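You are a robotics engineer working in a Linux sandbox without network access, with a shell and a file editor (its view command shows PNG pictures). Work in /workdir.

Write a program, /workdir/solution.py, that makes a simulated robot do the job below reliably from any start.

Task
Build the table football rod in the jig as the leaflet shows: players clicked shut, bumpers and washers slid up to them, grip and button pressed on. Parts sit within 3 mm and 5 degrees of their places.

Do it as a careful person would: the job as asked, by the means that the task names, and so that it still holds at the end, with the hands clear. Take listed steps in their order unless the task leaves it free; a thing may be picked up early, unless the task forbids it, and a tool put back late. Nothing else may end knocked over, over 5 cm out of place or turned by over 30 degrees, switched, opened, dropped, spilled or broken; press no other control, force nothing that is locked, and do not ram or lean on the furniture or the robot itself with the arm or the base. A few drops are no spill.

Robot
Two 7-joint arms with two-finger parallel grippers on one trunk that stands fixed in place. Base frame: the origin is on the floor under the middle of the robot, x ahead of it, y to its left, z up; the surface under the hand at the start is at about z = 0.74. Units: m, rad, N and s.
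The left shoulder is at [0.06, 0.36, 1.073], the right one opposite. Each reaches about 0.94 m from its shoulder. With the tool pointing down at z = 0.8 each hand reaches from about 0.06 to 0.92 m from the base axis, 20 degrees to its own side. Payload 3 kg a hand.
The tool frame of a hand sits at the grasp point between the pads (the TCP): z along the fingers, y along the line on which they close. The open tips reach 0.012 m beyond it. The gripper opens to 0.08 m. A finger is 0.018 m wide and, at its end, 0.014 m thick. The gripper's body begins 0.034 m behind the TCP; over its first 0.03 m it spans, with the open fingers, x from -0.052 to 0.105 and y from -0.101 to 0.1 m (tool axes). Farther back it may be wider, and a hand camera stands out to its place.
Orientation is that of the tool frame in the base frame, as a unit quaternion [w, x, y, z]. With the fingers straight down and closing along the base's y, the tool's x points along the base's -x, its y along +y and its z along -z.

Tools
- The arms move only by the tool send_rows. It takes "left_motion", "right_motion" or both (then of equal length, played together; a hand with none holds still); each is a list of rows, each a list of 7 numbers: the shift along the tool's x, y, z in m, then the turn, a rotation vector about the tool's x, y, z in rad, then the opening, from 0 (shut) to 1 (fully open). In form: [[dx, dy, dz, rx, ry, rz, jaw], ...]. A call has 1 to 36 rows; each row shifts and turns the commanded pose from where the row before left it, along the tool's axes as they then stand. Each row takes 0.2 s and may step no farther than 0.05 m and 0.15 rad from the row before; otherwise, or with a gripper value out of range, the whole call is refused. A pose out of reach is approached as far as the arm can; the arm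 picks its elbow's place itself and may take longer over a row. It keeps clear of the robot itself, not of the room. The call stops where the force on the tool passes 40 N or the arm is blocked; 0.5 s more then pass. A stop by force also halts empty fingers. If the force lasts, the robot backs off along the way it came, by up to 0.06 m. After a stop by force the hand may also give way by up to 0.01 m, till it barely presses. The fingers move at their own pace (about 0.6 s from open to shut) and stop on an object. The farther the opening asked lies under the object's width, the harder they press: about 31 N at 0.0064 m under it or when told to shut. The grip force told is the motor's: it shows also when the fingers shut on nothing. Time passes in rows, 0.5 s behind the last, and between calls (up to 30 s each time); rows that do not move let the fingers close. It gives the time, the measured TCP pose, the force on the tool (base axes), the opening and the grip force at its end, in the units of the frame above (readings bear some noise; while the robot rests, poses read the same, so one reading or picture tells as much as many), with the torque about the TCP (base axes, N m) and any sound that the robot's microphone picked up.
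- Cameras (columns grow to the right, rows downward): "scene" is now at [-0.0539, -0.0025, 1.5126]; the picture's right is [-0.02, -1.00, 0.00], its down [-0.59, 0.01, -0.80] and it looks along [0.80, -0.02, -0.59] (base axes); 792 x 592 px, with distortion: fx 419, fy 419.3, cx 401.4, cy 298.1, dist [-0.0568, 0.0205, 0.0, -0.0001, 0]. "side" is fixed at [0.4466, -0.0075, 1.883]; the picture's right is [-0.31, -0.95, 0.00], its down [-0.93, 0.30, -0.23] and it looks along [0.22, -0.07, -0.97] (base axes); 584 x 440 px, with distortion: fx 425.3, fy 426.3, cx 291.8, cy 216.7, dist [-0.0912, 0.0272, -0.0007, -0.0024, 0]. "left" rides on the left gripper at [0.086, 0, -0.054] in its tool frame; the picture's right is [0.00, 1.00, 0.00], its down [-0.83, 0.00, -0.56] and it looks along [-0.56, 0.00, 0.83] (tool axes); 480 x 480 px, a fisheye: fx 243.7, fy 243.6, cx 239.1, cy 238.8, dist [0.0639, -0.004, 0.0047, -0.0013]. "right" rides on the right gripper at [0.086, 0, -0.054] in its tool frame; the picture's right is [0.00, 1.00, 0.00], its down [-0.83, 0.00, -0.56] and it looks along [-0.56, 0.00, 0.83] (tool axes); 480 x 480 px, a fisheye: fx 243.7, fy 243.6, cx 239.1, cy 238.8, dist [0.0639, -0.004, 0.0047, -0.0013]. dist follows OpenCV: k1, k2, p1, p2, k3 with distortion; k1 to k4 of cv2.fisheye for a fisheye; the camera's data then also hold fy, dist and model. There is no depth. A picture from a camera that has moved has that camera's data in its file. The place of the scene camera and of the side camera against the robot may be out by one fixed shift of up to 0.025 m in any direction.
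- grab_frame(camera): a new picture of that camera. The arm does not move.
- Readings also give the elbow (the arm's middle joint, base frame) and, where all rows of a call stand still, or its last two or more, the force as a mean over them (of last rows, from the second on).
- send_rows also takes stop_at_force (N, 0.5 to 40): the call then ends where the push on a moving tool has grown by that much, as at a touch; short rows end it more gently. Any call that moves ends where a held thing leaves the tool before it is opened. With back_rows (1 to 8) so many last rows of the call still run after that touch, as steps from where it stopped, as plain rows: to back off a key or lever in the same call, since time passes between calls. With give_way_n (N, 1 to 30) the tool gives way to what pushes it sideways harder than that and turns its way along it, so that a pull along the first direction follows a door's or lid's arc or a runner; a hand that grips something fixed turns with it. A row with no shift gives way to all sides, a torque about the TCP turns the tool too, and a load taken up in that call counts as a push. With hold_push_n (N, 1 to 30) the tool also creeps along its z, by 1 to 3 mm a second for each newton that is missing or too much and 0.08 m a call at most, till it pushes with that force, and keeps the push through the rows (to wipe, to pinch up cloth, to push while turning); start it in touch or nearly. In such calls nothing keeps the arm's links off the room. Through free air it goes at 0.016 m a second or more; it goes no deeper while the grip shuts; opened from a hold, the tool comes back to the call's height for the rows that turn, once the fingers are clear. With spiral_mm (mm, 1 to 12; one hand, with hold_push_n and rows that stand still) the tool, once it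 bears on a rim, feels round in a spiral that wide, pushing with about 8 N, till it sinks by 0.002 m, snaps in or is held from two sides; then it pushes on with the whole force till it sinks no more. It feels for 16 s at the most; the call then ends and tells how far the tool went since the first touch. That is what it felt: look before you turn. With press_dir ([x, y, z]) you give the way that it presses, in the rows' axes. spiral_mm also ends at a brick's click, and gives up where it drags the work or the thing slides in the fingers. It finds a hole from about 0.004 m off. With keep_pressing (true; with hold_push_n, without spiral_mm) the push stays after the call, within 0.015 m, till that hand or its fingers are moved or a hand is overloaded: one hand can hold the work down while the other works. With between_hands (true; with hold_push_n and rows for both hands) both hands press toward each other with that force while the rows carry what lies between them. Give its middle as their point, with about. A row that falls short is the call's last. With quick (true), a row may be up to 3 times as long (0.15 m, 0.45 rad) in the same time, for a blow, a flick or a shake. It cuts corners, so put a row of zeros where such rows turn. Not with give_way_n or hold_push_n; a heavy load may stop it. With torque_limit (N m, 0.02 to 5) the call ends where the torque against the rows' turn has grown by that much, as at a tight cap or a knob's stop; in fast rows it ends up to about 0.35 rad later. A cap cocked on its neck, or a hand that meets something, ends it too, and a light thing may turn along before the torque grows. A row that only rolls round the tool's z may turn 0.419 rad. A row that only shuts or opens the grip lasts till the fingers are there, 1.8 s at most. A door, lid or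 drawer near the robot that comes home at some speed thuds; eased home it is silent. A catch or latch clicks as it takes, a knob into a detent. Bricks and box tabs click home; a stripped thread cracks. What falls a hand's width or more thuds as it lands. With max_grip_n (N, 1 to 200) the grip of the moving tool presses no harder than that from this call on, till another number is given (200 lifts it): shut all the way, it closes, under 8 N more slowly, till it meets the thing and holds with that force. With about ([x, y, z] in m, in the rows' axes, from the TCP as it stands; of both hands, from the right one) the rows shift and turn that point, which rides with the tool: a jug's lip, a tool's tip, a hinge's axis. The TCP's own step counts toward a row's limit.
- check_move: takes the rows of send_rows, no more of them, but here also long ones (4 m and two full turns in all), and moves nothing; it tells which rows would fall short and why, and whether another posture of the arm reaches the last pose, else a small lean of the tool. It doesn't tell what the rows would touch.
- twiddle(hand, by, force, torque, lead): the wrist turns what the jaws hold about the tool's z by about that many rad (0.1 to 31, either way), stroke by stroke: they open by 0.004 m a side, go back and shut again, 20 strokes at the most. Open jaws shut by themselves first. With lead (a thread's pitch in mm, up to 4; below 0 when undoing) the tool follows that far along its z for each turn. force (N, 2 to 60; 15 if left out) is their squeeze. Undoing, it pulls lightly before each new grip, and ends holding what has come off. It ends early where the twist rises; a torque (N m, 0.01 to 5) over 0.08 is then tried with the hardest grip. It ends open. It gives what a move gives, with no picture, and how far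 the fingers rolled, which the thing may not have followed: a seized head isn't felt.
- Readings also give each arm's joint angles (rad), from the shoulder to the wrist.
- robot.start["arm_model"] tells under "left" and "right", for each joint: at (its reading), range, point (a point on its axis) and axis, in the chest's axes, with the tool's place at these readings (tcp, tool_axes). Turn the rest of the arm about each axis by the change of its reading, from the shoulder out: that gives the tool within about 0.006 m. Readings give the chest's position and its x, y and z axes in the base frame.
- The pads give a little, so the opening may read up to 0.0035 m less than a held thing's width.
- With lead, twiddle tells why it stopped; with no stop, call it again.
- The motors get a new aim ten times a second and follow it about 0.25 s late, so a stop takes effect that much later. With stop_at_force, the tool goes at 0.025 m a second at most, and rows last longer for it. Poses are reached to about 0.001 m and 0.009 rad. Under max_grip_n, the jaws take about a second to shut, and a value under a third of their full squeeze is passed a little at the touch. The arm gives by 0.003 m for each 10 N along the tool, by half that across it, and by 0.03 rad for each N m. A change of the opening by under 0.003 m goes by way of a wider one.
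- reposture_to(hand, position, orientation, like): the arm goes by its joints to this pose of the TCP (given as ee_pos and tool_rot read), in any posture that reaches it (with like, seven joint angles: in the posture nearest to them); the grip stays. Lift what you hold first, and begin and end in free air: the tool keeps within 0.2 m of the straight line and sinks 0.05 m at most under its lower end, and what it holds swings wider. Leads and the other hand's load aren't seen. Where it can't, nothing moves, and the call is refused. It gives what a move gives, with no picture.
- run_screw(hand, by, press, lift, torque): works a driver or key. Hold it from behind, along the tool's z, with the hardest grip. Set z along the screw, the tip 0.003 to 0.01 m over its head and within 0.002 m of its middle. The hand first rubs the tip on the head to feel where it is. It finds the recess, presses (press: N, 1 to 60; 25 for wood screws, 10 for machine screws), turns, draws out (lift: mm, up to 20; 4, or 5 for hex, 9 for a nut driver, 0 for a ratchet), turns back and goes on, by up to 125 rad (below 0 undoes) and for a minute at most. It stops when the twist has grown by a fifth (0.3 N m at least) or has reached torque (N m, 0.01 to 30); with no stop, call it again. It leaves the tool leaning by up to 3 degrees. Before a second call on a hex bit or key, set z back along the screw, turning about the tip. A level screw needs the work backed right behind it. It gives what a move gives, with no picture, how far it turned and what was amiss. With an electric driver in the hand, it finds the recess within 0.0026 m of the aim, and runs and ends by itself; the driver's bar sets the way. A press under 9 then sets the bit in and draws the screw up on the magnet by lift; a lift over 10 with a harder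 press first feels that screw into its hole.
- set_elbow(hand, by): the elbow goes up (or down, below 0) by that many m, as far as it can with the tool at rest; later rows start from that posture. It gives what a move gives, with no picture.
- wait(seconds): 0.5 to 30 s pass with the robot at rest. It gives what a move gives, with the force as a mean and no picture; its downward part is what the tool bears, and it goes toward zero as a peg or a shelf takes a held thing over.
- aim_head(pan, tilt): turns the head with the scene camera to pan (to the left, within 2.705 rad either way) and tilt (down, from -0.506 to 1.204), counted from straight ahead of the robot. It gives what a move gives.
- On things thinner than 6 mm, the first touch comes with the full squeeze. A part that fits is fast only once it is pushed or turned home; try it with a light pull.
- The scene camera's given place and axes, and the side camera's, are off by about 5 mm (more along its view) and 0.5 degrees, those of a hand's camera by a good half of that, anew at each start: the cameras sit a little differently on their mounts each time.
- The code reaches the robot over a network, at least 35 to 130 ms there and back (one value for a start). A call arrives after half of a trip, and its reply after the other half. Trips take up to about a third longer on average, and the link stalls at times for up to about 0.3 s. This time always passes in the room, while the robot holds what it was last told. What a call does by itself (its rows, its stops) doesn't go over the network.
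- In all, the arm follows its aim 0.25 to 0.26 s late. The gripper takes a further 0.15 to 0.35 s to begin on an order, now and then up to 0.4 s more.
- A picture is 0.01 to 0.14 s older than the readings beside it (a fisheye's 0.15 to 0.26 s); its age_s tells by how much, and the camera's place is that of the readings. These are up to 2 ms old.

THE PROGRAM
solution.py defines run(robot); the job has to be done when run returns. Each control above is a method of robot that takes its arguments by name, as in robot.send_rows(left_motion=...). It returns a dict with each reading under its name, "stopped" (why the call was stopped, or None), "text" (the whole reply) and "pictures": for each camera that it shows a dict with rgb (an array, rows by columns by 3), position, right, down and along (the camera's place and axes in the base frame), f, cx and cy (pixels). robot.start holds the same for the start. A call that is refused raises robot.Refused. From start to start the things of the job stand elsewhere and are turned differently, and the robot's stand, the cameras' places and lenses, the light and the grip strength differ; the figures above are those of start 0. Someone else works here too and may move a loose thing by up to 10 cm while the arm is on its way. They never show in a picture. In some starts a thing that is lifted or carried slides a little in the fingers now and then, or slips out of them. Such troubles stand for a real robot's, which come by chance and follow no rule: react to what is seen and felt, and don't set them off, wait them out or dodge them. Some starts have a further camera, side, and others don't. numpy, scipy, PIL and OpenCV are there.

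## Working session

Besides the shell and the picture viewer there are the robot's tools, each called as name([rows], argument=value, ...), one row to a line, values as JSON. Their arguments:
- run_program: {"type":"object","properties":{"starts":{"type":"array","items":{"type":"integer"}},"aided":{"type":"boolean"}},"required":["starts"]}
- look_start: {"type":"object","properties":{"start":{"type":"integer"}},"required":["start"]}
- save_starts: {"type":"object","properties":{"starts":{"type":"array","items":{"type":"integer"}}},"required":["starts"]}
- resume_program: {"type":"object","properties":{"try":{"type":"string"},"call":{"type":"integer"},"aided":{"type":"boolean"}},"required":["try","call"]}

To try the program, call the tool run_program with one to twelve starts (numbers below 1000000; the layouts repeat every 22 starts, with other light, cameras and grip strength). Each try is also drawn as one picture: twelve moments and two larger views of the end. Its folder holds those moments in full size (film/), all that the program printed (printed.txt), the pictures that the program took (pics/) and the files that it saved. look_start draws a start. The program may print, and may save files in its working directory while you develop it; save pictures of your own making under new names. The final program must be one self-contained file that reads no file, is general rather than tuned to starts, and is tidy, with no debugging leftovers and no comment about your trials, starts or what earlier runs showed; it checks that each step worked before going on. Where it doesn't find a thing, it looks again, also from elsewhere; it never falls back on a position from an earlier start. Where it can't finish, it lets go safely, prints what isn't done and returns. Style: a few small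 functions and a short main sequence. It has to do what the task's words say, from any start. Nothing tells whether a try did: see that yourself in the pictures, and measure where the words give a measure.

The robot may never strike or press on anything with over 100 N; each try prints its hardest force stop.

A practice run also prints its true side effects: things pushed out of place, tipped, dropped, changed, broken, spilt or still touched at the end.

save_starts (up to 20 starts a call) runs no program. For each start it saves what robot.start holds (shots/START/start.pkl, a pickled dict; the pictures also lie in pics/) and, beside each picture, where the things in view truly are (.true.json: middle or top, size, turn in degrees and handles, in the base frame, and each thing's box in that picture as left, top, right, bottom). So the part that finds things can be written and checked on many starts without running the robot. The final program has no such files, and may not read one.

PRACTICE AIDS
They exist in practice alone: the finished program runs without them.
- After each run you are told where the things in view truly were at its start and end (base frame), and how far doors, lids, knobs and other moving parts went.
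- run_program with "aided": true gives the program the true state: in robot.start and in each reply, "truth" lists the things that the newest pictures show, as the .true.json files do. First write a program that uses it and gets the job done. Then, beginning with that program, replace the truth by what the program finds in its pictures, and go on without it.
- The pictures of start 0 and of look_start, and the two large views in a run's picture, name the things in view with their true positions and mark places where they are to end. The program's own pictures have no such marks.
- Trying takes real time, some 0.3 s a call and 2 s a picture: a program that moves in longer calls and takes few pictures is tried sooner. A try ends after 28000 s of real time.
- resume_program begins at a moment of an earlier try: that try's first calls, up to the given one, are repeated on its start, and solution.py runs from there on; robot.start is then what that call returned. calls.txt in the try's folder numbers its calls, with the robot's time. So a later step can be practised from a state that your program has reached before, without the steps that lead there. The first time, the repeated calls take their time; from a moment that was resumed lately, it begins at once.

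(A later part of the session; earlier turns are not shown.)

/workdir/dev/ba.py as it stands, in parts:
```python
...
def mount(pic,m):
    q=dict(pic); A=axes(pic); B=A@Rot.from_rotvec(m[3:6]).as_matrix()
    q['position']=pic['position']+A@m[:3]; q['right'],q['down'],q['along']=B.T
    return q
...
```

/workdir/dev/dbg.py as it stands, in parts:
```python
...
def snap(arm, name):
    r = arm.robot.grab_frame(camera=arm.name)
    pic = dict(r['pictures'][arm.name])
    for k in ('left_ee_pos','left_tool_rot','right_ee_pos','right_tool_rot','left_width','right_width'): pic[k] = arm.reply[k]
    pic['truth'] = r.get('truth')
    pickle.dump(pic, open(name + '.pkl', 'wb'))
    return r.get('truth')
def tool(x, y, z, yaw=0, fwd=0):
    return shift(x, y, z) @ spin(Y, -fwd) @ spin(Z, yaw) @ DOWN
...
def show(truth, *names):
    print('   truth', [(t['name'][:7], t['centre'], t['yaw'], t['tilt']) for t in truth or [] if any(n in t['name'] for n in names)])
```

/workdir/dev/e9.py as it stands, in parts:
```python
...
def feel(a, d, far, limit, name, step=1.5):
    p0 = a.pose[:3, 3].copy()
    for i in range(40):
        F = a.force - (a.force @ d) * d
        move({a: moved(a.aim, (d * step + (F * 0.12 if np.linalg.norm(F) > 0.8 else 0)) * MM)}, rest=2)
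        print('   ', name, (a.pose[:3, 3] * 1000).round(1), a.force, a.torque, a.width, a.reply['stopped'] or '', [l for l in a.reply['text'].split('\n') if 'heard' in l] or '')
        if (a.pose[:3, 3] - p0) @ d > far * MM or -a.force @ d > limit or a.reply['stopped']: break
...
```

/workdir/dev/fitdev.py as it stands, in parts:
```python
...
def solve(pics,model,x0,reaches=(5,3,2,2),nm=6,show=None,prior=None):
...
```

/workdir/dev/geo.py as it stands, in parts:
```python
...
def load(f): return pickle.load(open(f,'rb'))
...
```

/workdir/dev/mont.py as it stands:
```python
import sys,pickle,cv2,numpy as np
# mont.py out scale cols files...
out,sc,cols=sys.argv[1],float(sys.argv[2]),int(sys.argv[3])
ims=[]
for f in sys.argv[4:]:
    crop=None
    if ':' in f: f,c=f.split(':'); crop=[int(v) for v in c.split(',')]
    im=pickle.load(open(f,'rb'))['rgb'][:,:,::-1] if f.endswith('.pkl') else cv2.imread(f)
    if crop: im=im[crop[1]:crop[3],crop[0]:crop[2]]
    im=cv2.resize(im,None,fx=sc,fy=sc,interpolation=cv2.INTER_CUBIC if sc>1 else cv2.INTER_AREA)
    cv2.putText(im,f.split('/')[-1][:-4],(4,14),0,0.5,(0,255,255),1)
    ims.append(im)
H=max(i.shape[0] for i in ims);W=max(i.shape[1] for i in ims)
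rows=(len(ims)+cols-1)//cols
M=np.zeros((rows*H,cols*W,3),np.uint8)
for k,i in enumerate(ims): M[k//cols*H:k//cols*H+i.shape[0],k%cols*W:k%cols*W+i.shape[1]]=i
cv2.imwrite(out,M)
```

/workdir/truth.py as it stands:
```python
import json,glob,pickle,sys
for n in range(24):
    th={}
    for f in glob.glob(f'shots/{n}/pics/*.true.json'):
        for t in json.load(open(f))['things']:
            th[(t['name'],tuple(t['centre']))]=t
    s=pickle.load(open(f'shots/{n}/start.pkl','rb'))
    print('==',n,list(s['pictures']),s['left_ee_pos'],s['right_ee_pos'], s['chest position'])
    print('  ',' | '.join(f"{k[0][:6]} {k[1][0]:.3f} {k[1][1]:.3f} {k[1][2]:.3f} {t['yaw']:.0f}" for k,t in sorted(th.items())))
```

View /tmp/a.png

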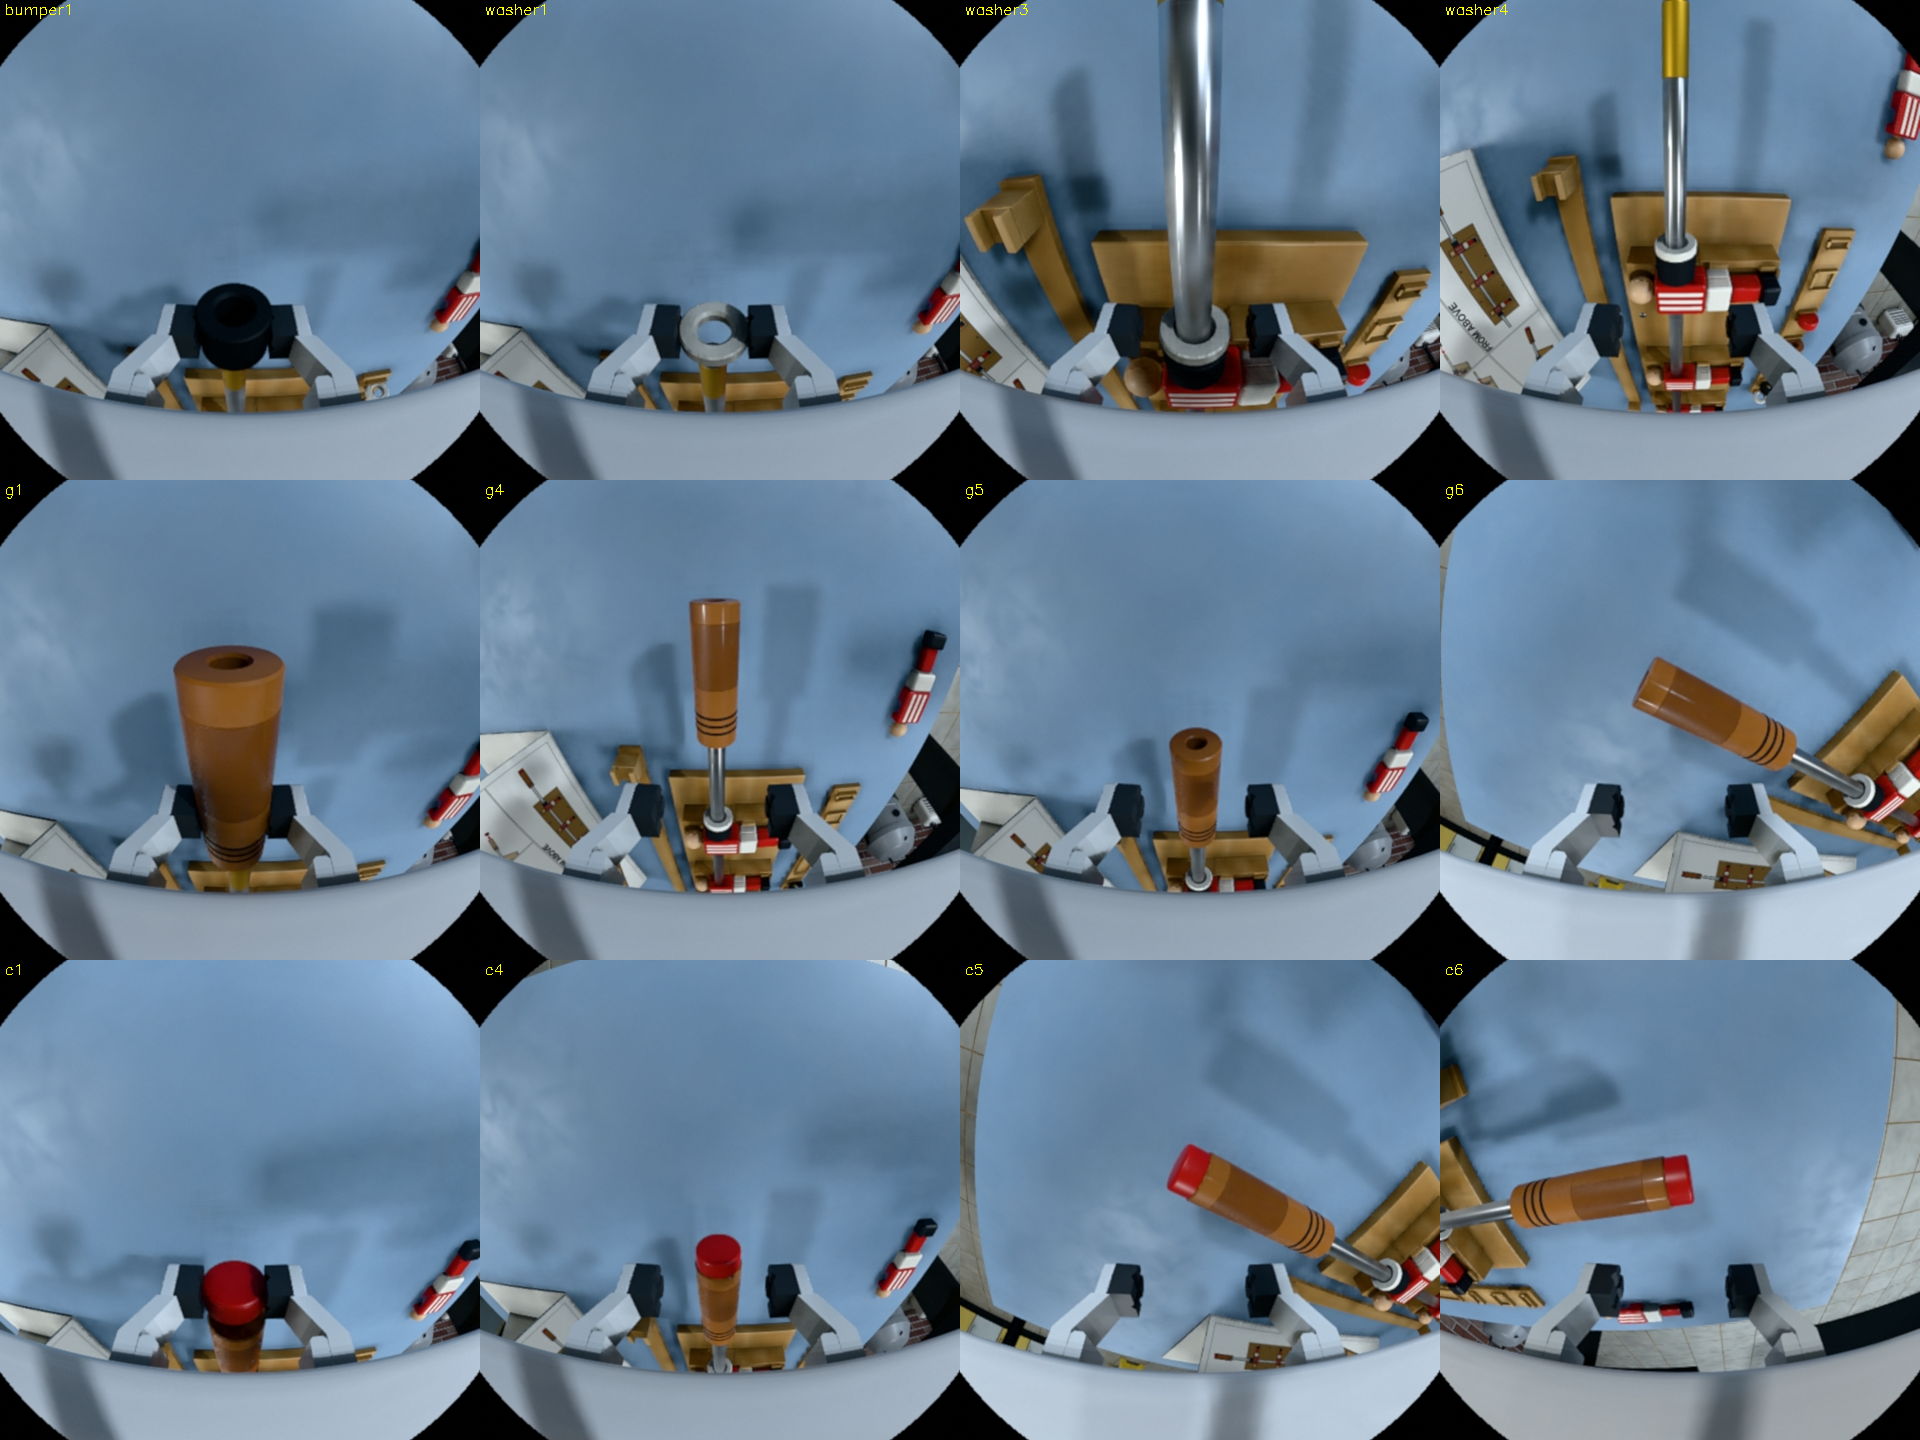

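```bash
cd /workdir/dev
R=../runs/007_start0; S=../runs/008_start0; T=../runs/009_start0; python3 mont.py /tmp/a.png 1 4 $R/{rr0,rr1,lr0,lr1}.pkl $S/{rodL0,rodR0,rodL1,rodR1,p0a,p0b}.pkl $T/{s0a,s1c}.pkl; python3 - <<'E'
import json,glob
for n in range(22):
    for f in glob.glob(f'../shots/{n}/pics/*scene.true.json'):
        j=json.load(open(f)); print(n,[(t['centre'],t['yaw']) for t in j['things'] if 'leaf' in t['name']],end=' ')
print(j.keys(), j['things'][0])
E
cd ..; python3 truth.py | tail -8
```

```text
0 [] 1 [] 2 [] 3 [] 4 [] 5 [] 6 [] 7 [] 8 [] 9 [] 10 [] 11 [] 12 [] 13 [] 14 [] 15 [] 16 [] 17 [] 18 [] 19 [] 20 [] 21 [] dict_keys(['time_s', 'things']) {'name': 'steel rod', 'centre': [0.905, -0.13, 0.777], 'size': [0.014, 0.014, 0.67], 'yaw': 90.0, 'tilt': 90, 'foot_top_z': [0.77, 0.784], 'box': [317, 257, 511, 271]}
== 20 ['scene', 'right', 'left', 'side'] [0.6238, 0.1943, 1.0979] [0.4924, -0.3867, 1.0588] [-0.0001, -0.0003, 1.073]
   end bu 0.641 -0.199 0.761 134 | nylon  0.641 0.056 0.763 -180 | nylon  0.642 -0.316 0.763 -180 | pegged 0.608 0.164 0.749 126 | pegged 0.654 0.340 0.749 70 | pegged 0.761 0.204 0.749 -13 | rubber 0.639 -0.265 0.763 0 | rubber 0.639 0.005 0.763 0 | steel  0.905 -0.130 0.777 90 | stripe 0.612 -0.599 0.746 166 | stripe 0.797 -0.459 0.746 103 | stripe 0.841 -0.591 0.746 -1 | wooden 0.641 -0.100 0.762 180
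== 21 ['scene', 'right', 'left', 'side'] [0.6313, 0.1759, 0.9967] [0.426, -0.3355, 1.0448] [-0.0, 0.0, 1.073]
   end bu 0.641 -0.199 0.761 134 | nylon  0.641 -0.316 0.763 -180 | nylon  0.641 0.056 0.763 -180 | pegged 0.643 0.121 0.749 109 | pegged 0.698 0.221 0.749 105 | pegged 0.705 0.331 0.749 -52 | rubber 0.639 -0.265 0.763 0 | rubber 0.639 0.005 0.763 0 | steel  0.905 -0.130 0.777 90 | stripe 0.652 -0.532 0.746 42 | stripe 0.681 -0.305 0.746 5 | stripe 0.826 -0.548 0.746 22 | wooden 0.641 -0.100 0.762 180
== 22 ['scene', 'right', 'left', 'side'] [0.4791, 0.0755, 1.0012] [0.441, -0.2872, 1.0246] [0.0001, -0.0002, 1.073]
   end bu 0.641 -0.199 0.761 134 | nylon  0.641 0.056 0.763 -180 | nylon  0.642 -0.316 0.763 -180 | pegged 0.641 0.116 0.749 -115 | pegged 0.672 0.287 0.749 170 | pegged 0.776 0.279 0.749 8 | rubber 0.639 -0.265 0.763 0 | rubber 0.639 0.005 0.763 0 | steel  0.905 -0.130 0.777 90 | stripe 0.624 -0.427 0.746 -24 | stripe 0.714 -0.464 0.746 -2 | stripe 0.766 -0.668 0.746 107 | wooden 0.641 -0.100 0.762 180
== 23 ['scene', 'right', 'left', 'side'] [0.6392, 0.1192, 1.026] [0.5305, -0.2928, 1.0294] [0.0, -0.0, 1.073]
   end bu 0.641 -0.199 0.761 134 | nylon  0.641 0.056 0.763 -180 | nylon  0.642 -0.316 0.763 -180 | pegged 0.624 0.179 0.749 -34 | pegged 0.646 0.299 0.749 -73 | pegged 0.841 0.239 0.749 170 | rubber 0.639 -0.265 0.763 0 | rubber 0.639 0.005 0.763 0 | steel  0.905 -0.130 0.777 90 | stripe 0.580 -0.186 0.746 -178 | stripe 0.709 -0.524 0.746 -115 | stripe 0.854 -0.471 0.746 -109 | wooden 0.641 -0.100 0.762 180
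```

View /tmp/a.png

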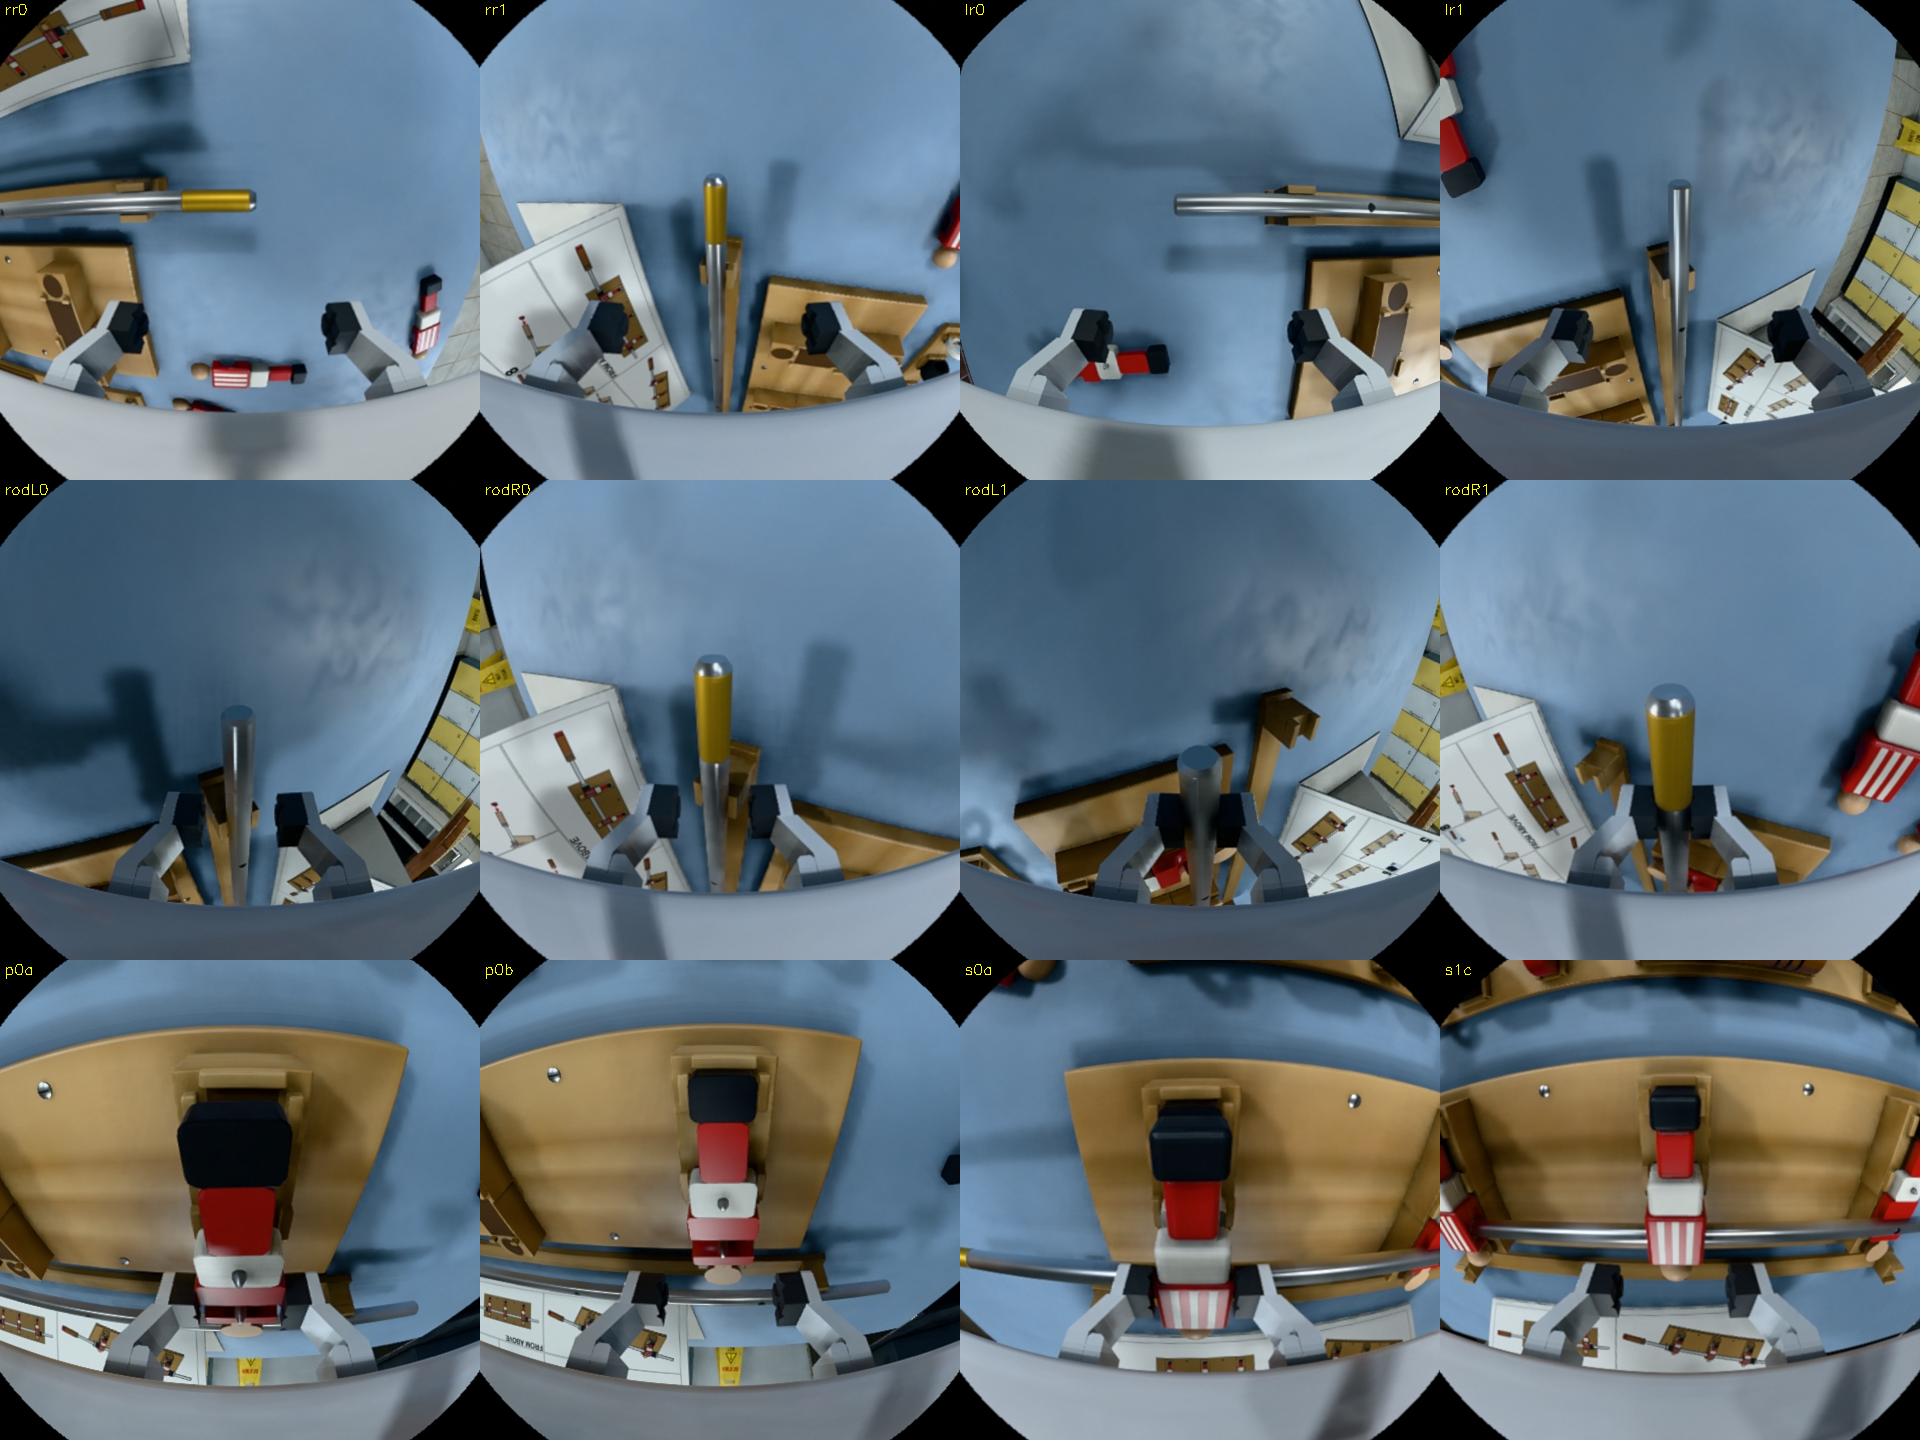

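```bash
mkdir -p /workdir/src && cd /workdir/src && cat > a_motion.py <<'E'
"""Builds the table football rod in its jig with two arms, guided by the hand cameras and by feel.

Lengths are in mm, angles in degrees and poses 4 x 4 matrices in the base frame.
"""
import itertools

import cv2
import numpy as np
from scipy.spatial.transform import Rotation

X, Y, Z = np.eye(3)


class Trouble(Exception):
    """A step did not work."""


# ---------------------------------------------------------------- poses

def pose(place=(0, 0, 0), turn=(0, 0, 0)):
    """The pose with this place and rotation vector."""
    T = np.eye(4)
    T[:3, :3], T[:3, 3] = Rotation.from_rotvec(np.radians(turn)).as_matrix(), place
    return T


def shift(x=0.0, y=0.0, z=0.0):
    return pose((x, y, z))


def spin(axis, degrees):
    return pose(turn=axis * degrees)


def inv(T):
    return np.linalg.inv(T)


def apply(T, points):
    return np.asarray(points) @ T[:3, :3].T + T[:3, 3]


def turn_of(T):
    return np.degrees(Rotation.from_matrix(T[:3, :3]).as_rotvec())


def moved(T, by):
    """T shifted by a vector in base axes."""
    return pose(by) @ T


def at_height(T, z):
    return moved(T, Z * (z - T[2, 3]))


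def heading(T):
    return np.degrees(np.arctan2(T[1, 0], T[0, 0]))


def wrap(degrees):
    return (degrees + 180) % 360 - 180


def norm(v):
    return np.linalg.norm(v, axis=-1)


def unit(v):
    return v / (norm(v)[..., None] + 1e-12)


def apart(A, B):
    """The distance and the angle between two poses."""
    return norm(A[:3, 3] - B[:3, 3]), norm(turn_of(inv(A) @ B))


DOWN = spin(Y, 180)


def hand(x=0.0, y=0.0, z=0.0, yaw=0.0, lean=0.0):
    """A tool pose with the fingers down, turned by yaw and then leaning so that they point ahead."""
    return shift(x, y, z) @ spin(Y, -lean) @ spin(Z, yaw) @ DOWN


# ---------------------------------------------------------------- the arms

CAMERA = shift(86, 0, -54) @ spin(Y, -34.23) @ spin(Z, 90)


class Arm:
    """One arm: its last reading, the pose and opening it was told to take, and its camera's mount."""

    def __init__(self, robot, name):
        self.robot, self.name, self.mount = robot, name, CAMERA
        self.side = 1 if name == 'left' else -1
        self.shoulder = 1000 * (np.array(robot.start['chest position']) + robot.start['arm_model'][name]['point'][0])
        self.read(robot.start)
        self.aim, self.opening = self.pose, self.width

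    def read(self, reply):
        w, x, y, z = reply[self.name + '_tool_rot']
        turn = np.degrees(Rotation.from_quat([x, y, z, w]).as_rotvec())
        self.pose = pose(1000 * np.array(reply[self.name + '_ee_pos']), turn)
        self.force = np.array(reply[self.name + '_ft_force'])
        self.width = 1000 * reply[self.name + '_width']
        self.snapped = 'snap' in reply['text'].partition('heard:')[2].split('\n')[0]
        self.reply = reply

    def mid_yaw(self, T):
        """The yaw at which the last wrist joint stands in the middle of its range."""
        out = T[:3, 3] - 207 * T[:3, 2] - self.shoulder
        return np.degrees(np.arctan2(out[1], out[0])) - 45 * self.side

    def split(self, T):
        """A tool pose as place, lean (a level rotation vector) and yaw within the wrist's range."""
        axis = np.cross(-Z, T[:3, 2])
        lean = unit(axis) * np.degrees(np.arctan2(norm(axis), -T[2, 2]))
        middle = self.mid_yaw(T)
        return np.r_[T[:3, 3], lean, middle + wrap(heading(pose(turn=-lean) @ T @ DOWN) - middle)]

    def stretch(self, T):
        """How far the wrist is from the shoulder at this tool pose."""
        out = T[:3, 3] - 207 * T[:3, 2] - self.shoulder
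        along = out @ T[:3, 2]
        return np.hypot(along, norm(out - along * T[:3, 2]) - 88)

    def reaches(self, T, spare=0.0):
        return self.stretch(T) < 714 - spare and abs(self.split(T)[6] - self.mid_yaw(T)) < 155


def leg(starts, goals, step):
    """Poses along straight lines, equally many for each arm."""
    ends = {arm: (arm.split(starts[arm]), arm.split(goal)) for arm, goal in goals.items()}
    rows = max(max(norm(b[:3] - a[:3]) / step, (norm(b[3:6] - a[3:6]) + abs(b[6] - a[6])) / 8) for a, b in ends.values())
    return {arm: [pose(s[:3], s[3:6]) @ spin(Z, s[6]) @ DOWN for s in np.linspace(a, b, int(rows) + 2)[1:]]
            for arm, (a, b) in ends.items()}


def play(paths, **options):
    """Sends each arm through its list of poses. Returns why it stopped early, or None."""
    for first in range(0, len(next(iter(paths.values()))), 36):
        motion = {}
        for arm, path in paths.items():
            rows = motion[arm.name + '_motion'] = []
            for T in path[first:first + 36]:
                step, arm.aim = inv(arm.aim) @ T, T
                rows.append([*(step[:3, 3] / 1000).tolist(), *np.radians(turn_of(step)).tolist(), min(arm.opening / 80, 1.0)])
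        reply = arm.robot.send_rows(**motion, **options)
        cut = reply['stopped'] or ('out of reach' if 'out of reach' in reply['text'] else None)
        for arm in paths:
            arm.read(reply)
            if cut or 'hold_push_n' in options:
                arm.aim = arm.pose
        if cut:
            return cut
    return None


def move(*stages, step=40, rest=0, **options):
    """Moves through stages, each a dict of arm: pose, then stands still for some rows."""
    paths = {arm: [arm.aim] for arm in stages[0]}
    for goals in stages:
        for arm, poses in leg({arm: path[-1] for arm, path in paths.items()}, goals, step).items():
            paths[arm] += poses
    return play({arm: path[1:] + [path[-1]] * rest for arm, path in paths.items()}, **options)


def go(*stages, **options):
    """A move that has to get to its end."""
    cut = move(*stages, **options)
    if cut:
        raise Trouble(cut)


def settle(goals, within=0.6):
    """Corrects the aim until the measured poses are within so many mm and degrees of the goals."""
    for gain in (1.0, 0.6, 0.5):
        if all(max(apart(arm.pose, goal)) < within for arm, goal in goals.items()):
            return
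        go({arm: pose(arm.aim[:3, 3] + gain * (goal[:3, 3] - arm.pose[:3, 3]),
                      turn_of(pose(turn=gain * turn_of(goal @ inv(arm.pose))) @ arm.aim))
            for arm, goal in goals.items()}, rest=1)


def set_jaws(arms, opening):
    """Opens or shuts the fingers and waits for them."""
    for arm in arms:
        arm.opening = opening
    return play({arm: [arm.aim] * 6 for arm in arms})


E
cat > b_vision.py <<'E'
# ---------------------------------------------------------------- pictures

RED, DARK, WHITE, BROWN, YELLOW, GREY = range(6)


def likeness(rgb):
    """How much a pixel looks like each of the colours; a step of 1 is a clear edge."""
    r, g, b = np.moveaxis(rgb + 10, -1, 0)
    top, low = np.maximum(np.maximum(r, g), b), np.minimum(np.minimum(r, g), b)
    return np.stack([np.minimum((2 * r - 2.6 * g + 0.6 * b) / (r + g), 0.8) / 0.22, -np.log(top) / 0.25,
                     low / top / 0.15, (r - g) / (r + g) / 0.05, (g - b) / (g + b) / 0.15, (r - b) / (r + b) / 0.05], -1)


class View:
    """A picture from a hand camera, with the tool pose at which it was taken."""

    def __init__(self, arm):
        picture = arm.robot.grab_frame(camera=arm.name)['pictures'][arm.name]
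        self.arm, self.width = arm, arm.width
        self.rgb = np.asarray(picture['rgb'], np.float32)
        self.focal, self.centre = np.array([picture['f'], picture['fy']]), np.array([picture['cx'], picture['cy']])
        self.lens = np.r_[picture['dist'][::-1], 1]
        axes = Rotation.from_matrix(np.transpose([picture[name] for name in ('right', 'down', 'along')])).as_matrix()
        self.tool = arm.pose.copy()
        self.tool[:3, :3] = axes @ CAMERA[:3, :3].T

    @property
    def camera(self):
        return self.tool @ self.arm.mount

    def project(self, points):
        """The pixels of points given in the camera's frame."""
        angle = np.arctan2(norm(points[..., :2]), points[..., 2])
        return unit(points[..., :2]) * (angle * np.polyval(self.lens, angle ** 2))[..., None] * self.focal + self.centre

    def on_level(self, pixels, z):
        """The points at height z that these pixels show."""
        flat = (pixels - self.centre) / self.focal
        angle = norm(flat)
        for _ in range(10):
            angle = norm(flat) / np.polyval(self.lens, angle ** 2)
        rays = np.c_[unit(flat) * np.sin(angle)[:, None], np.cos(angle)] @ self.camera[:3, :3].T
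        return self.camera[:3, 3] + rays * ((z - self.camera[2, 3]) / np.minimum(rays[:, 2], -0.05))[:, None]

    def shows(self, points):
        """Which points are in the picture and hidden neither by the fingers nor by the gripper's body."""
        local, eye = apply(inv(self.tool), points), self.arm.mount[:3, 3]
        seen = apply(inv(self.arm.mount), local)
        clear = (unit(seen)[..., 2] > 0.47) & (abs(self.project(seen) - self.rgb.shape[0] / 2) < 232).all(-1)
        for x, low, inner in (27, -35, 0), (10, 11, self.width / 2 + 1.5), (-10, 11, self.width / 2 + 1.5):
            passing = eye + (local - eye) * ((eye[0] - x) / np.maximum(eye[0] - local[..., 0], 1e-6))[..., None]
            clear &= (local[..., 0] > x) | (passing[..., 2] > low) | (abs(passing[..., 1]) < inner)
        return clear

    def sample(self, pixels):
        return cv2.remap(self.rgb, pixels.astype(np.float32), None, cv2.INTER_LINEAR)

    def edges(self, outline, T):
        """The visible edge points of an outline at pose T: in the camera's frame, as pixels, their normals, colours."""
        to_camera = inv(self.camera) @ T
        edge = outline(inv(to_camera)[:3, 3])
        edge = edge[self.shows(apply(T, edge[:, :3]))]
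        points = apply(to_camera, edge[:, :3])
        pixels = self.project(points)
        along, out = (self.project(apply(to_camera, edge[:, :3] + 0.1 * edge[:, k:k + 3])) - pixels for k in (3, 6))
        normals = unit(along[:, ::-1] * [1, -1])
        return points, pixels, normals * np.sign((normals * out).sum(1))[:, None], edge[:, 9].astype(int)

    def misses(self, pixels, normals, colours, reach):
        """How many pixels outward the picture's edges lie, and where there is an edge at all."""
        steps, rows = np.arange(-reach - 2.5, reach + 2.6, 0.5), np.arange(len(pixels))
        lines = pixels[:, None] + steps[:, None] * normals[:, None]
        rgb = sum(self.sample(lines + k * (normals[:, ::-1] * [1, -1])[:, None]) for k in (-1, 0, 1)) / 3
        like = likeness(rgb)[rows, :, colours]
        drops = like[:, 2:-8] - like[:, 8:-2]
        best = np.argmax(drops * (1 - 0.4 * abs(steps[5:-5]) / reach), 1)
        window = rgb[rows[:, None], best[:, None] + np.arange(11)]
        slope = np.maximum((np.diff(window, axis=1) * (window[:, 9] - window[:, 1])[:, None]).sum(2), 0) ** 2 + 1e-6
        return steps[best] + slope @ (0.25 + 0.5 * np.arange(10)) / slope.sum(1), drops[rows, best] > 1


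def fit(outline, views, guess, slack, reaches=(6, 4, 2, 2), calibrate=False):
    """Moves a pose until its outline lies on the pictures' edges. Returns it, and the share of the outline found.

    slack tells how far the guess may be off along and about its own axes. With calibrate the camera's mount moves too.
    """
    T, arm = guess, views[0].arm
    stiffness = 1 / np.r_[slack, [4, 4, 4, 0.5, 0.5, 0.5] if calibrate else [1e-3] * 6] ** 2
    for reach in reaches:
        slopes, misses, count = [np.zeros((0, 12))], [[]], 0
        for view in views:
            points, pixels, normals, colours = view.edges(outline, T)
            if len(points):
                miss, found = view.misses(pixels, normals, colours, reach)
                slope = ((view.project(points[:, None] + 0.01 * np.eye(3)) - pixels[:, None]) * normals[:, None]).sum(2) * 100
                to_part = inv(T) @ view.camera
                local = slope @ to_part[:3, :3].T
                slopes.append(np.c_[local, np.radians(np.cross(apply(to_part, points), local)),
                                    -slope, -np.radians(np.cross(points, slope))][found])
                misses.append(miss[found])
                count += len(points)
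        slopes, misses, step = np.vstack(slopes), np.concatenate(misses), np.zeros(12)
        strayed = np.concatenate([np.r_[D[:3, 3], turn_of(D)] for D in (inv(guess) @ T, inv(CAMERA) @ arm.mount)])
        strayed[6:] *= calibrate
        for scale in reach * np.array([0.6, 0.4, 0.25, 0.18, 0.18]):
            weighted = slopes.T / (scale ** 2 + (misses - slopes @ step) ** 2) / 4
            step = np.linalg.solve(weighted @ slopes + np.diag(stiffness), weighted @ misses - stiffness * strayed)
        T = T @ pose(step[:3], step[3:6])
        if calibrate:
            arm.mount = arm.mount @ pose(step[6:9], step[9:])
    return T, np.sum(abs(misses - slopes @ step) < 1) / max(count, 15)


# ---------------------------------------------------------------- outlines

def edge(points, along, out, colour):
    """Rows of point, direction, direction away from the colour, and colour."""
    return np.c_[points, np.broadcast_to(along, points.shape), np.broadcast_to(out, points.shape), [colour] * len(points)]


def line(a, b, out, colour, spacing=2.5):
    a, b = np.array(a, float), np.array(b, float)
    return edge(np.linspace(a, b, int(norm(b - a) / spacing) + 3)[1:-1], unit(b - a), out, colour)


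RAYS = np.array([[np.cos(a), 0, np.sin(a)] for a in np.radians(np.arange(5, 360, 10))])


def band(eye, y, radius, out, colour):
    """The visible half of a colour's border round the y axis."""
    return edge(RAYS * radius + Y * y, np.cross(RAYS, Y), out * Y, colour)[RAYS @ unit(eye - Y * y) > 0.3]


def flanks(eye, y0, y1, radius, colour):
    """The two straight borders of a cylinder along the y axis."""
    towards, spread = np.arctan2(eye[2], eye[0]), np.arccos(min(radius / np.hypot(eye[0], eye[2]), 1))
    outs = [np.array([np.cos(a), 0, np.sin(a)]) for a in (towards - spread, towards + spread)]
    return np.vstack([line(out * radius + Y * y0, out * radius + Y * y1, out, colour, 3) for out in outs])


def drum(eye, y0, y1, radius, colour):
    """The silhouette of a cylinder along the y axis."""
    rims = [edge(RAYS * radius + Y * y, np.cross(RAYS, Y), RAYS + out * Y, colour)[(RAYS @ eye > radius) != (out * (eye[1] - y) > 0)]
            for y, out in ((y0, -1), (y1, 1))]
    return np.vstack(rims + [flanks(eye, y0, y1, radius, colour)])


def jig_outline(eye):
    """The dark figures on the floors of the three nests, from the rod's axis over the middle one."""
    head = RAYS[::2][:, [0, 2, 1]]
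    figure = [edge(head * 10.65 + X * 29.4, np.cross(head, Z), head, DARK), line((15.6, -8, 0), (15.6, 8, 0), X, DARK)]
    for side in (-1, 1):
        for x0, x1, half in (-79, -68.6, 9.3), (-68.6, -44, 7.65), (-42, -24.15, 12.35), (-24.15, 15.6, 15.05):
            figure.append(line((x0, side * half, 0), (x1, side * half, 0), side * Y, DARK, 3.5))
        figure.append(line((-44, side * 7.65, 0), (-44, side * 12.35, 0), -X, DARK))
    return np.vstack([np.vstack(figure) + np.r_[0, y, -13, np.zeros(7)] for y in (-170, 0, 170)])


E
cat > /workdir/dev/off.py <<'E'
# offline helpers
import sys, pickle, glob, numpy as np, cv2
np.set_printoptions(precision=2, suppress=True, linewidth=170)
for f in sorted(glob.glob('/workdir/src/[a-d]_*.py')): exec(compile(open(f).read(), f, 'exec'))
class FakeArm(Arm):
    def __init__(self, name):
        self.name, self.mount, self.robot = name, CAMERA, self
        self.side = 1 if name == 'left' else -1; self.shoulder = np.array([60, 360 * self.side, 1073.])
    def grab_frame(self, camera): return {'pictures': {camera: self.pic}}
ARMS = {h: FakeArm(h) for h in ('left', 'right')}
def mkview(pic, rd, h):
    a = ARMS[h]; a.pic = pic; w, x, y, z = rd[h + '_tool_rot']
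    a.pose = pose(1000 * np.array(rd[h + '_ee_pos']), np.degrees(Rotation.from_quat([x, y, z, w]).as_rotvec())); a.width = rd[h + '_width'] * 1000
    v = View(a); v.truth = pic.get('truth'); return v
def old(f, h):
    p = pickle.load(open('/workdir/runs/' + f + '.pkl', 'rb')); v = mkview(p, p, h); v.name = f; return v
def olds(pat, h): return [old(f[14:-4], h) for f in sorted(glob.glob('/workdir/runs/' + pat + '.pkl'))]
def vec(T): return np.r_[T[:3, 3], turn_of(T)]
def draw(view, outline, T, sc=4, pad=20, reach=2, size=None):
    P, uv, n, c = view.edges(outline, T)
    if not len(P): return np.zeros((10, 10, 3), np.uint8)
    m, ok = view.misses(uv, n, c, reach)
    lo = np.maximum(uv.min(0) - pad, 0).astype(int); hi = np.minimum(uv.max(0) + pad, 479).astype(int)
    if size: sc = size / max(hi - lo)
    im = cv2.resize(view.rgb[lo[1]:hi[1], lo[0]:hi[0], ::-1].astype(np.uint8), None, fx=sc, fy=sc, interpolation=cv2.INTER_CUBIC)
    for u, k, o in zip(uv, m, ok):
        cv2.circle(im, tuple(((u - lo + .5) * sc - .5).round().astype(int)), 1, (0, 255, 0) if o and abs(k) < 1 else (0, 255, 255) if o else (255, 0, 255), -1)
    cv2.putText(im, getattr(view, 'name', '')[-14:], (2, 12), 0, 0.45, (255, 255, 255), 1)
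    return im
def tile(ims, cols, out='/tmp/a.png'):
    H = max(i.shape[0] for i in ims); W = max(i.shape[1] for i in ims); rows = (len(ims) + cols - 1) // cols
    M = np.zeros((rows * H, cols * W, 3), np.uint8)
    for k, i in enumerate(ims): M[k // cols * H:k // cols * H + i.shape[0], k % cols * W:k % cols * W + i.shape[1]] = i
    cv2.imwrite(out, M)
def cal0():
    for h, pat in ('right', '007_start0/rn?'), ('left', '007_start0/ln?'):
        vs = olds(pat, h)
        J, q = fit(jig_outline, vs, shift(810, -130, 793), [10, 10, 10, .02, .02, 2], (12, 9, 6, 4, 3, 2, 2, 2), True)
        print(h, vec(J), round(q, 2), vec(inv(CAMERA) @ ARMS[h].mount))
    return J
E
cd /workdir/dev; cat > /tmp/t.py <<'E'
exec(open('/workdir/dev/off.py').read())
print(CAMERA, np.load('mount_right.npy')*1000, np.load('mount_left.npy')*1000)
import time; t=time.time(); J=cal0(); print(time.time()-t)
tile([draw(v,jig_outline,J,size=480) for v in olds('007_start0/rn[0-4]','right')+olds('007_start0/ln[1-3]','left')],4)
E
python3 /tmp/t.py
```

```text
[[  0.    -0.83  -0.56  86.  ]
 [  1.     0.     0.     0.  ]
 [  0.    -0.56   0.83 -54.  ]
 [  0.     0.     0.     1.  ]] [ 2.65  1.61 -0.17  0.4  -0.96  2.2 ] [ 0.01 -1.34  2.29 -0.38 -1.65  0.18]
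right [ 809.87 -129.71  793.28   -0.01    0.      0.12] 0.9 [ 2.74  1.82 -0.18  0.08 -0.04  0.07]
left [ 810.36 -129.73  793.37    0.01   -0.      0.04] 0.88 [ 0.03 -1.19  2.33  0.02 -0.1   0.02]
0.38529515266418457
```

View /tmp/a.png

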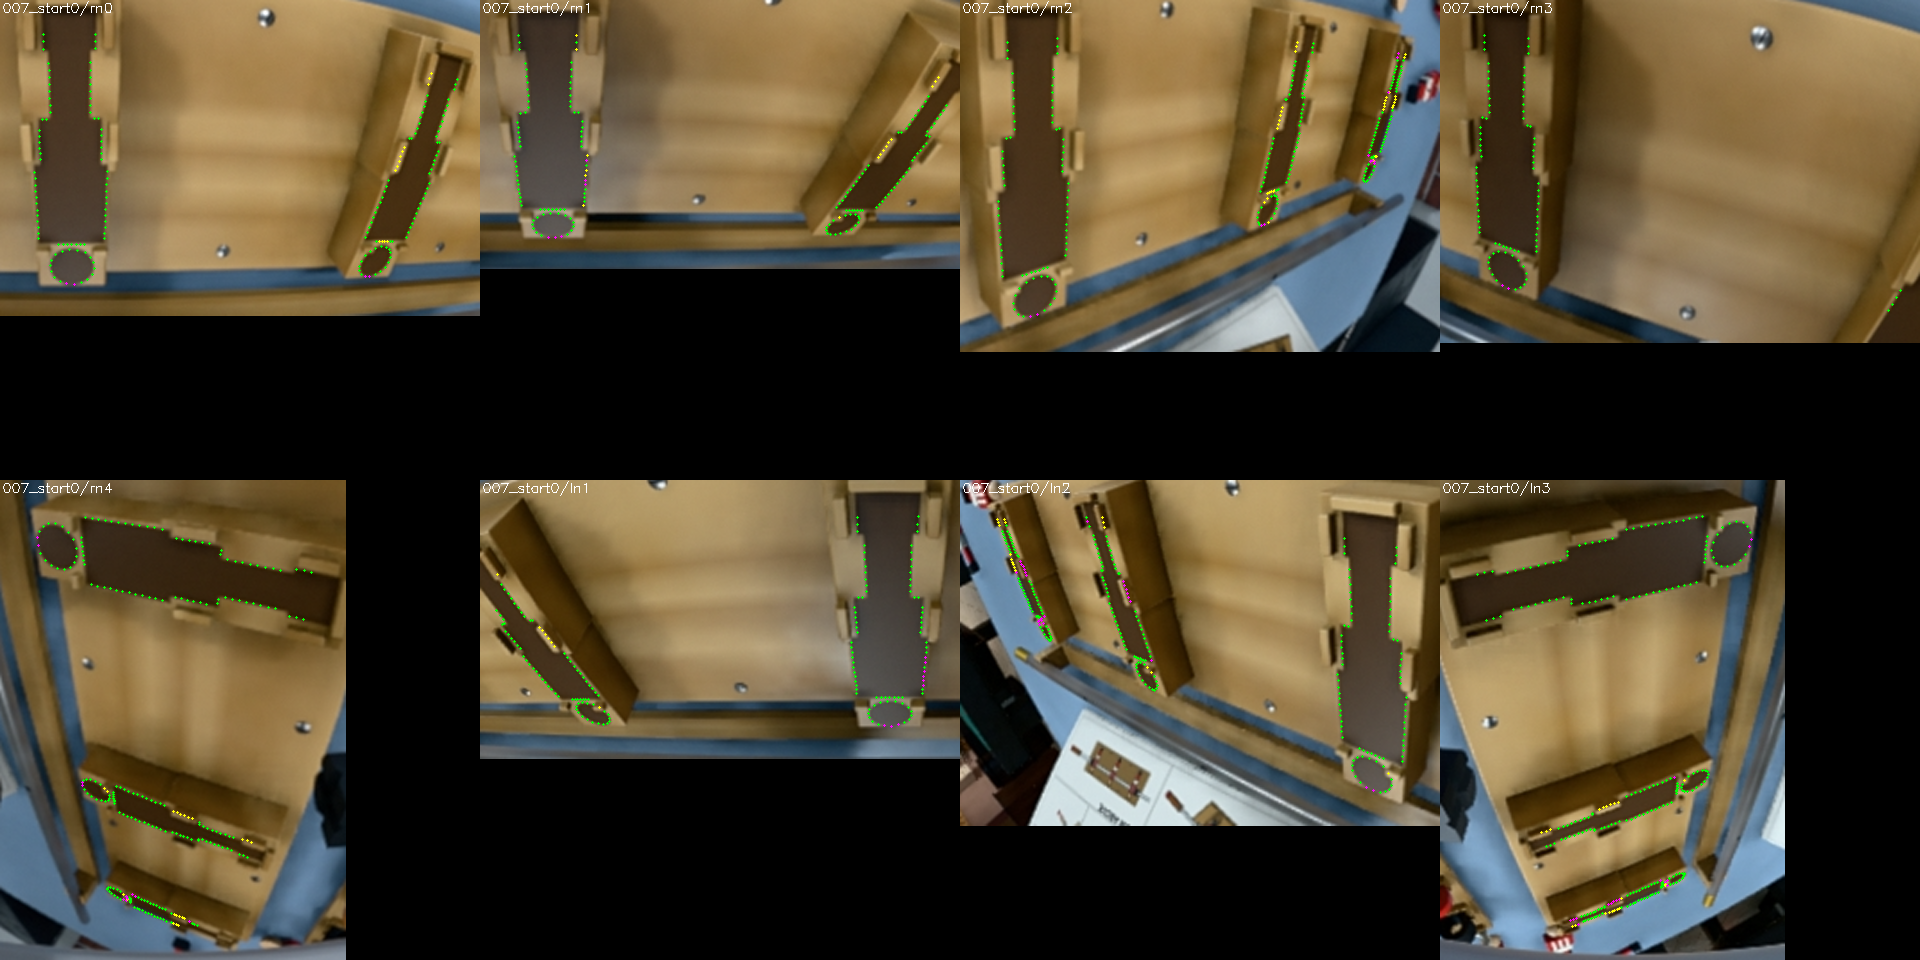

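```bash
cd /workdir/dev; cat > /tmp/t.py <<'E'
exec(open('/workdir/dev/off.py').read())
J=cal0()
ims=[]
for v in olds('007_start0/rs?','right')+olds('007_start0/lp[0-5]','left'):
    ims.append(cv2.resize(v.rgb[:,:,::-1].astype(np.uint8),None,fx=1,fy=1)); 
tile(ims,4)
v=olds('007_start0/rs?','right')[0]; print(v.truth)
E
python3 /tmp/t.py | cut -c1-600
```

```text
right [ 809.87 -129.71  793.28   -0.01    0.      0.12] 0.9 [ 2.74  1.82 -0.18  0.08 -0.04  0.07]
left [ 810.36 -129.73  793.37    0.01   -0.      0.04] 0.88 [ 0.03 -1.19  2.33  0.02 -0.1   0.02]
[{'name': 'steel rod', 'centre': [0.905, -0.13, 0.777], 'size': [0.014, 0.014, 0.67], 'yaw': 90.0, 'tilt': 90, 'foot_top_z': [0.77, 0.784]}, {'name': 'pegged player shell', 'centre': [0.641, 0.116, 0.749], 'size': [0.034, 0.126, 0.018], 'yaw': -115.0, 'tilt': 0, 'foot_top_z': [0.74, 0.758]}, {'name': 'pegged player shell', 'centre': [0.776, 0.279, 0.749], 'size': [0.034, 0.126, 0.018], 'yaw': 8.0, 'tilt': 0, 'foot_top_z': [0.74, 0.758]}, {'name': 'pegged player shell', 'centre': [0.672, 0.287, 0.749], 'size': [0.034, 0.126, 0.018], 'yaw': 170.0, 'tilt': 0, 'foot_top_z': [0.74, 0.758]}, {'name'
```

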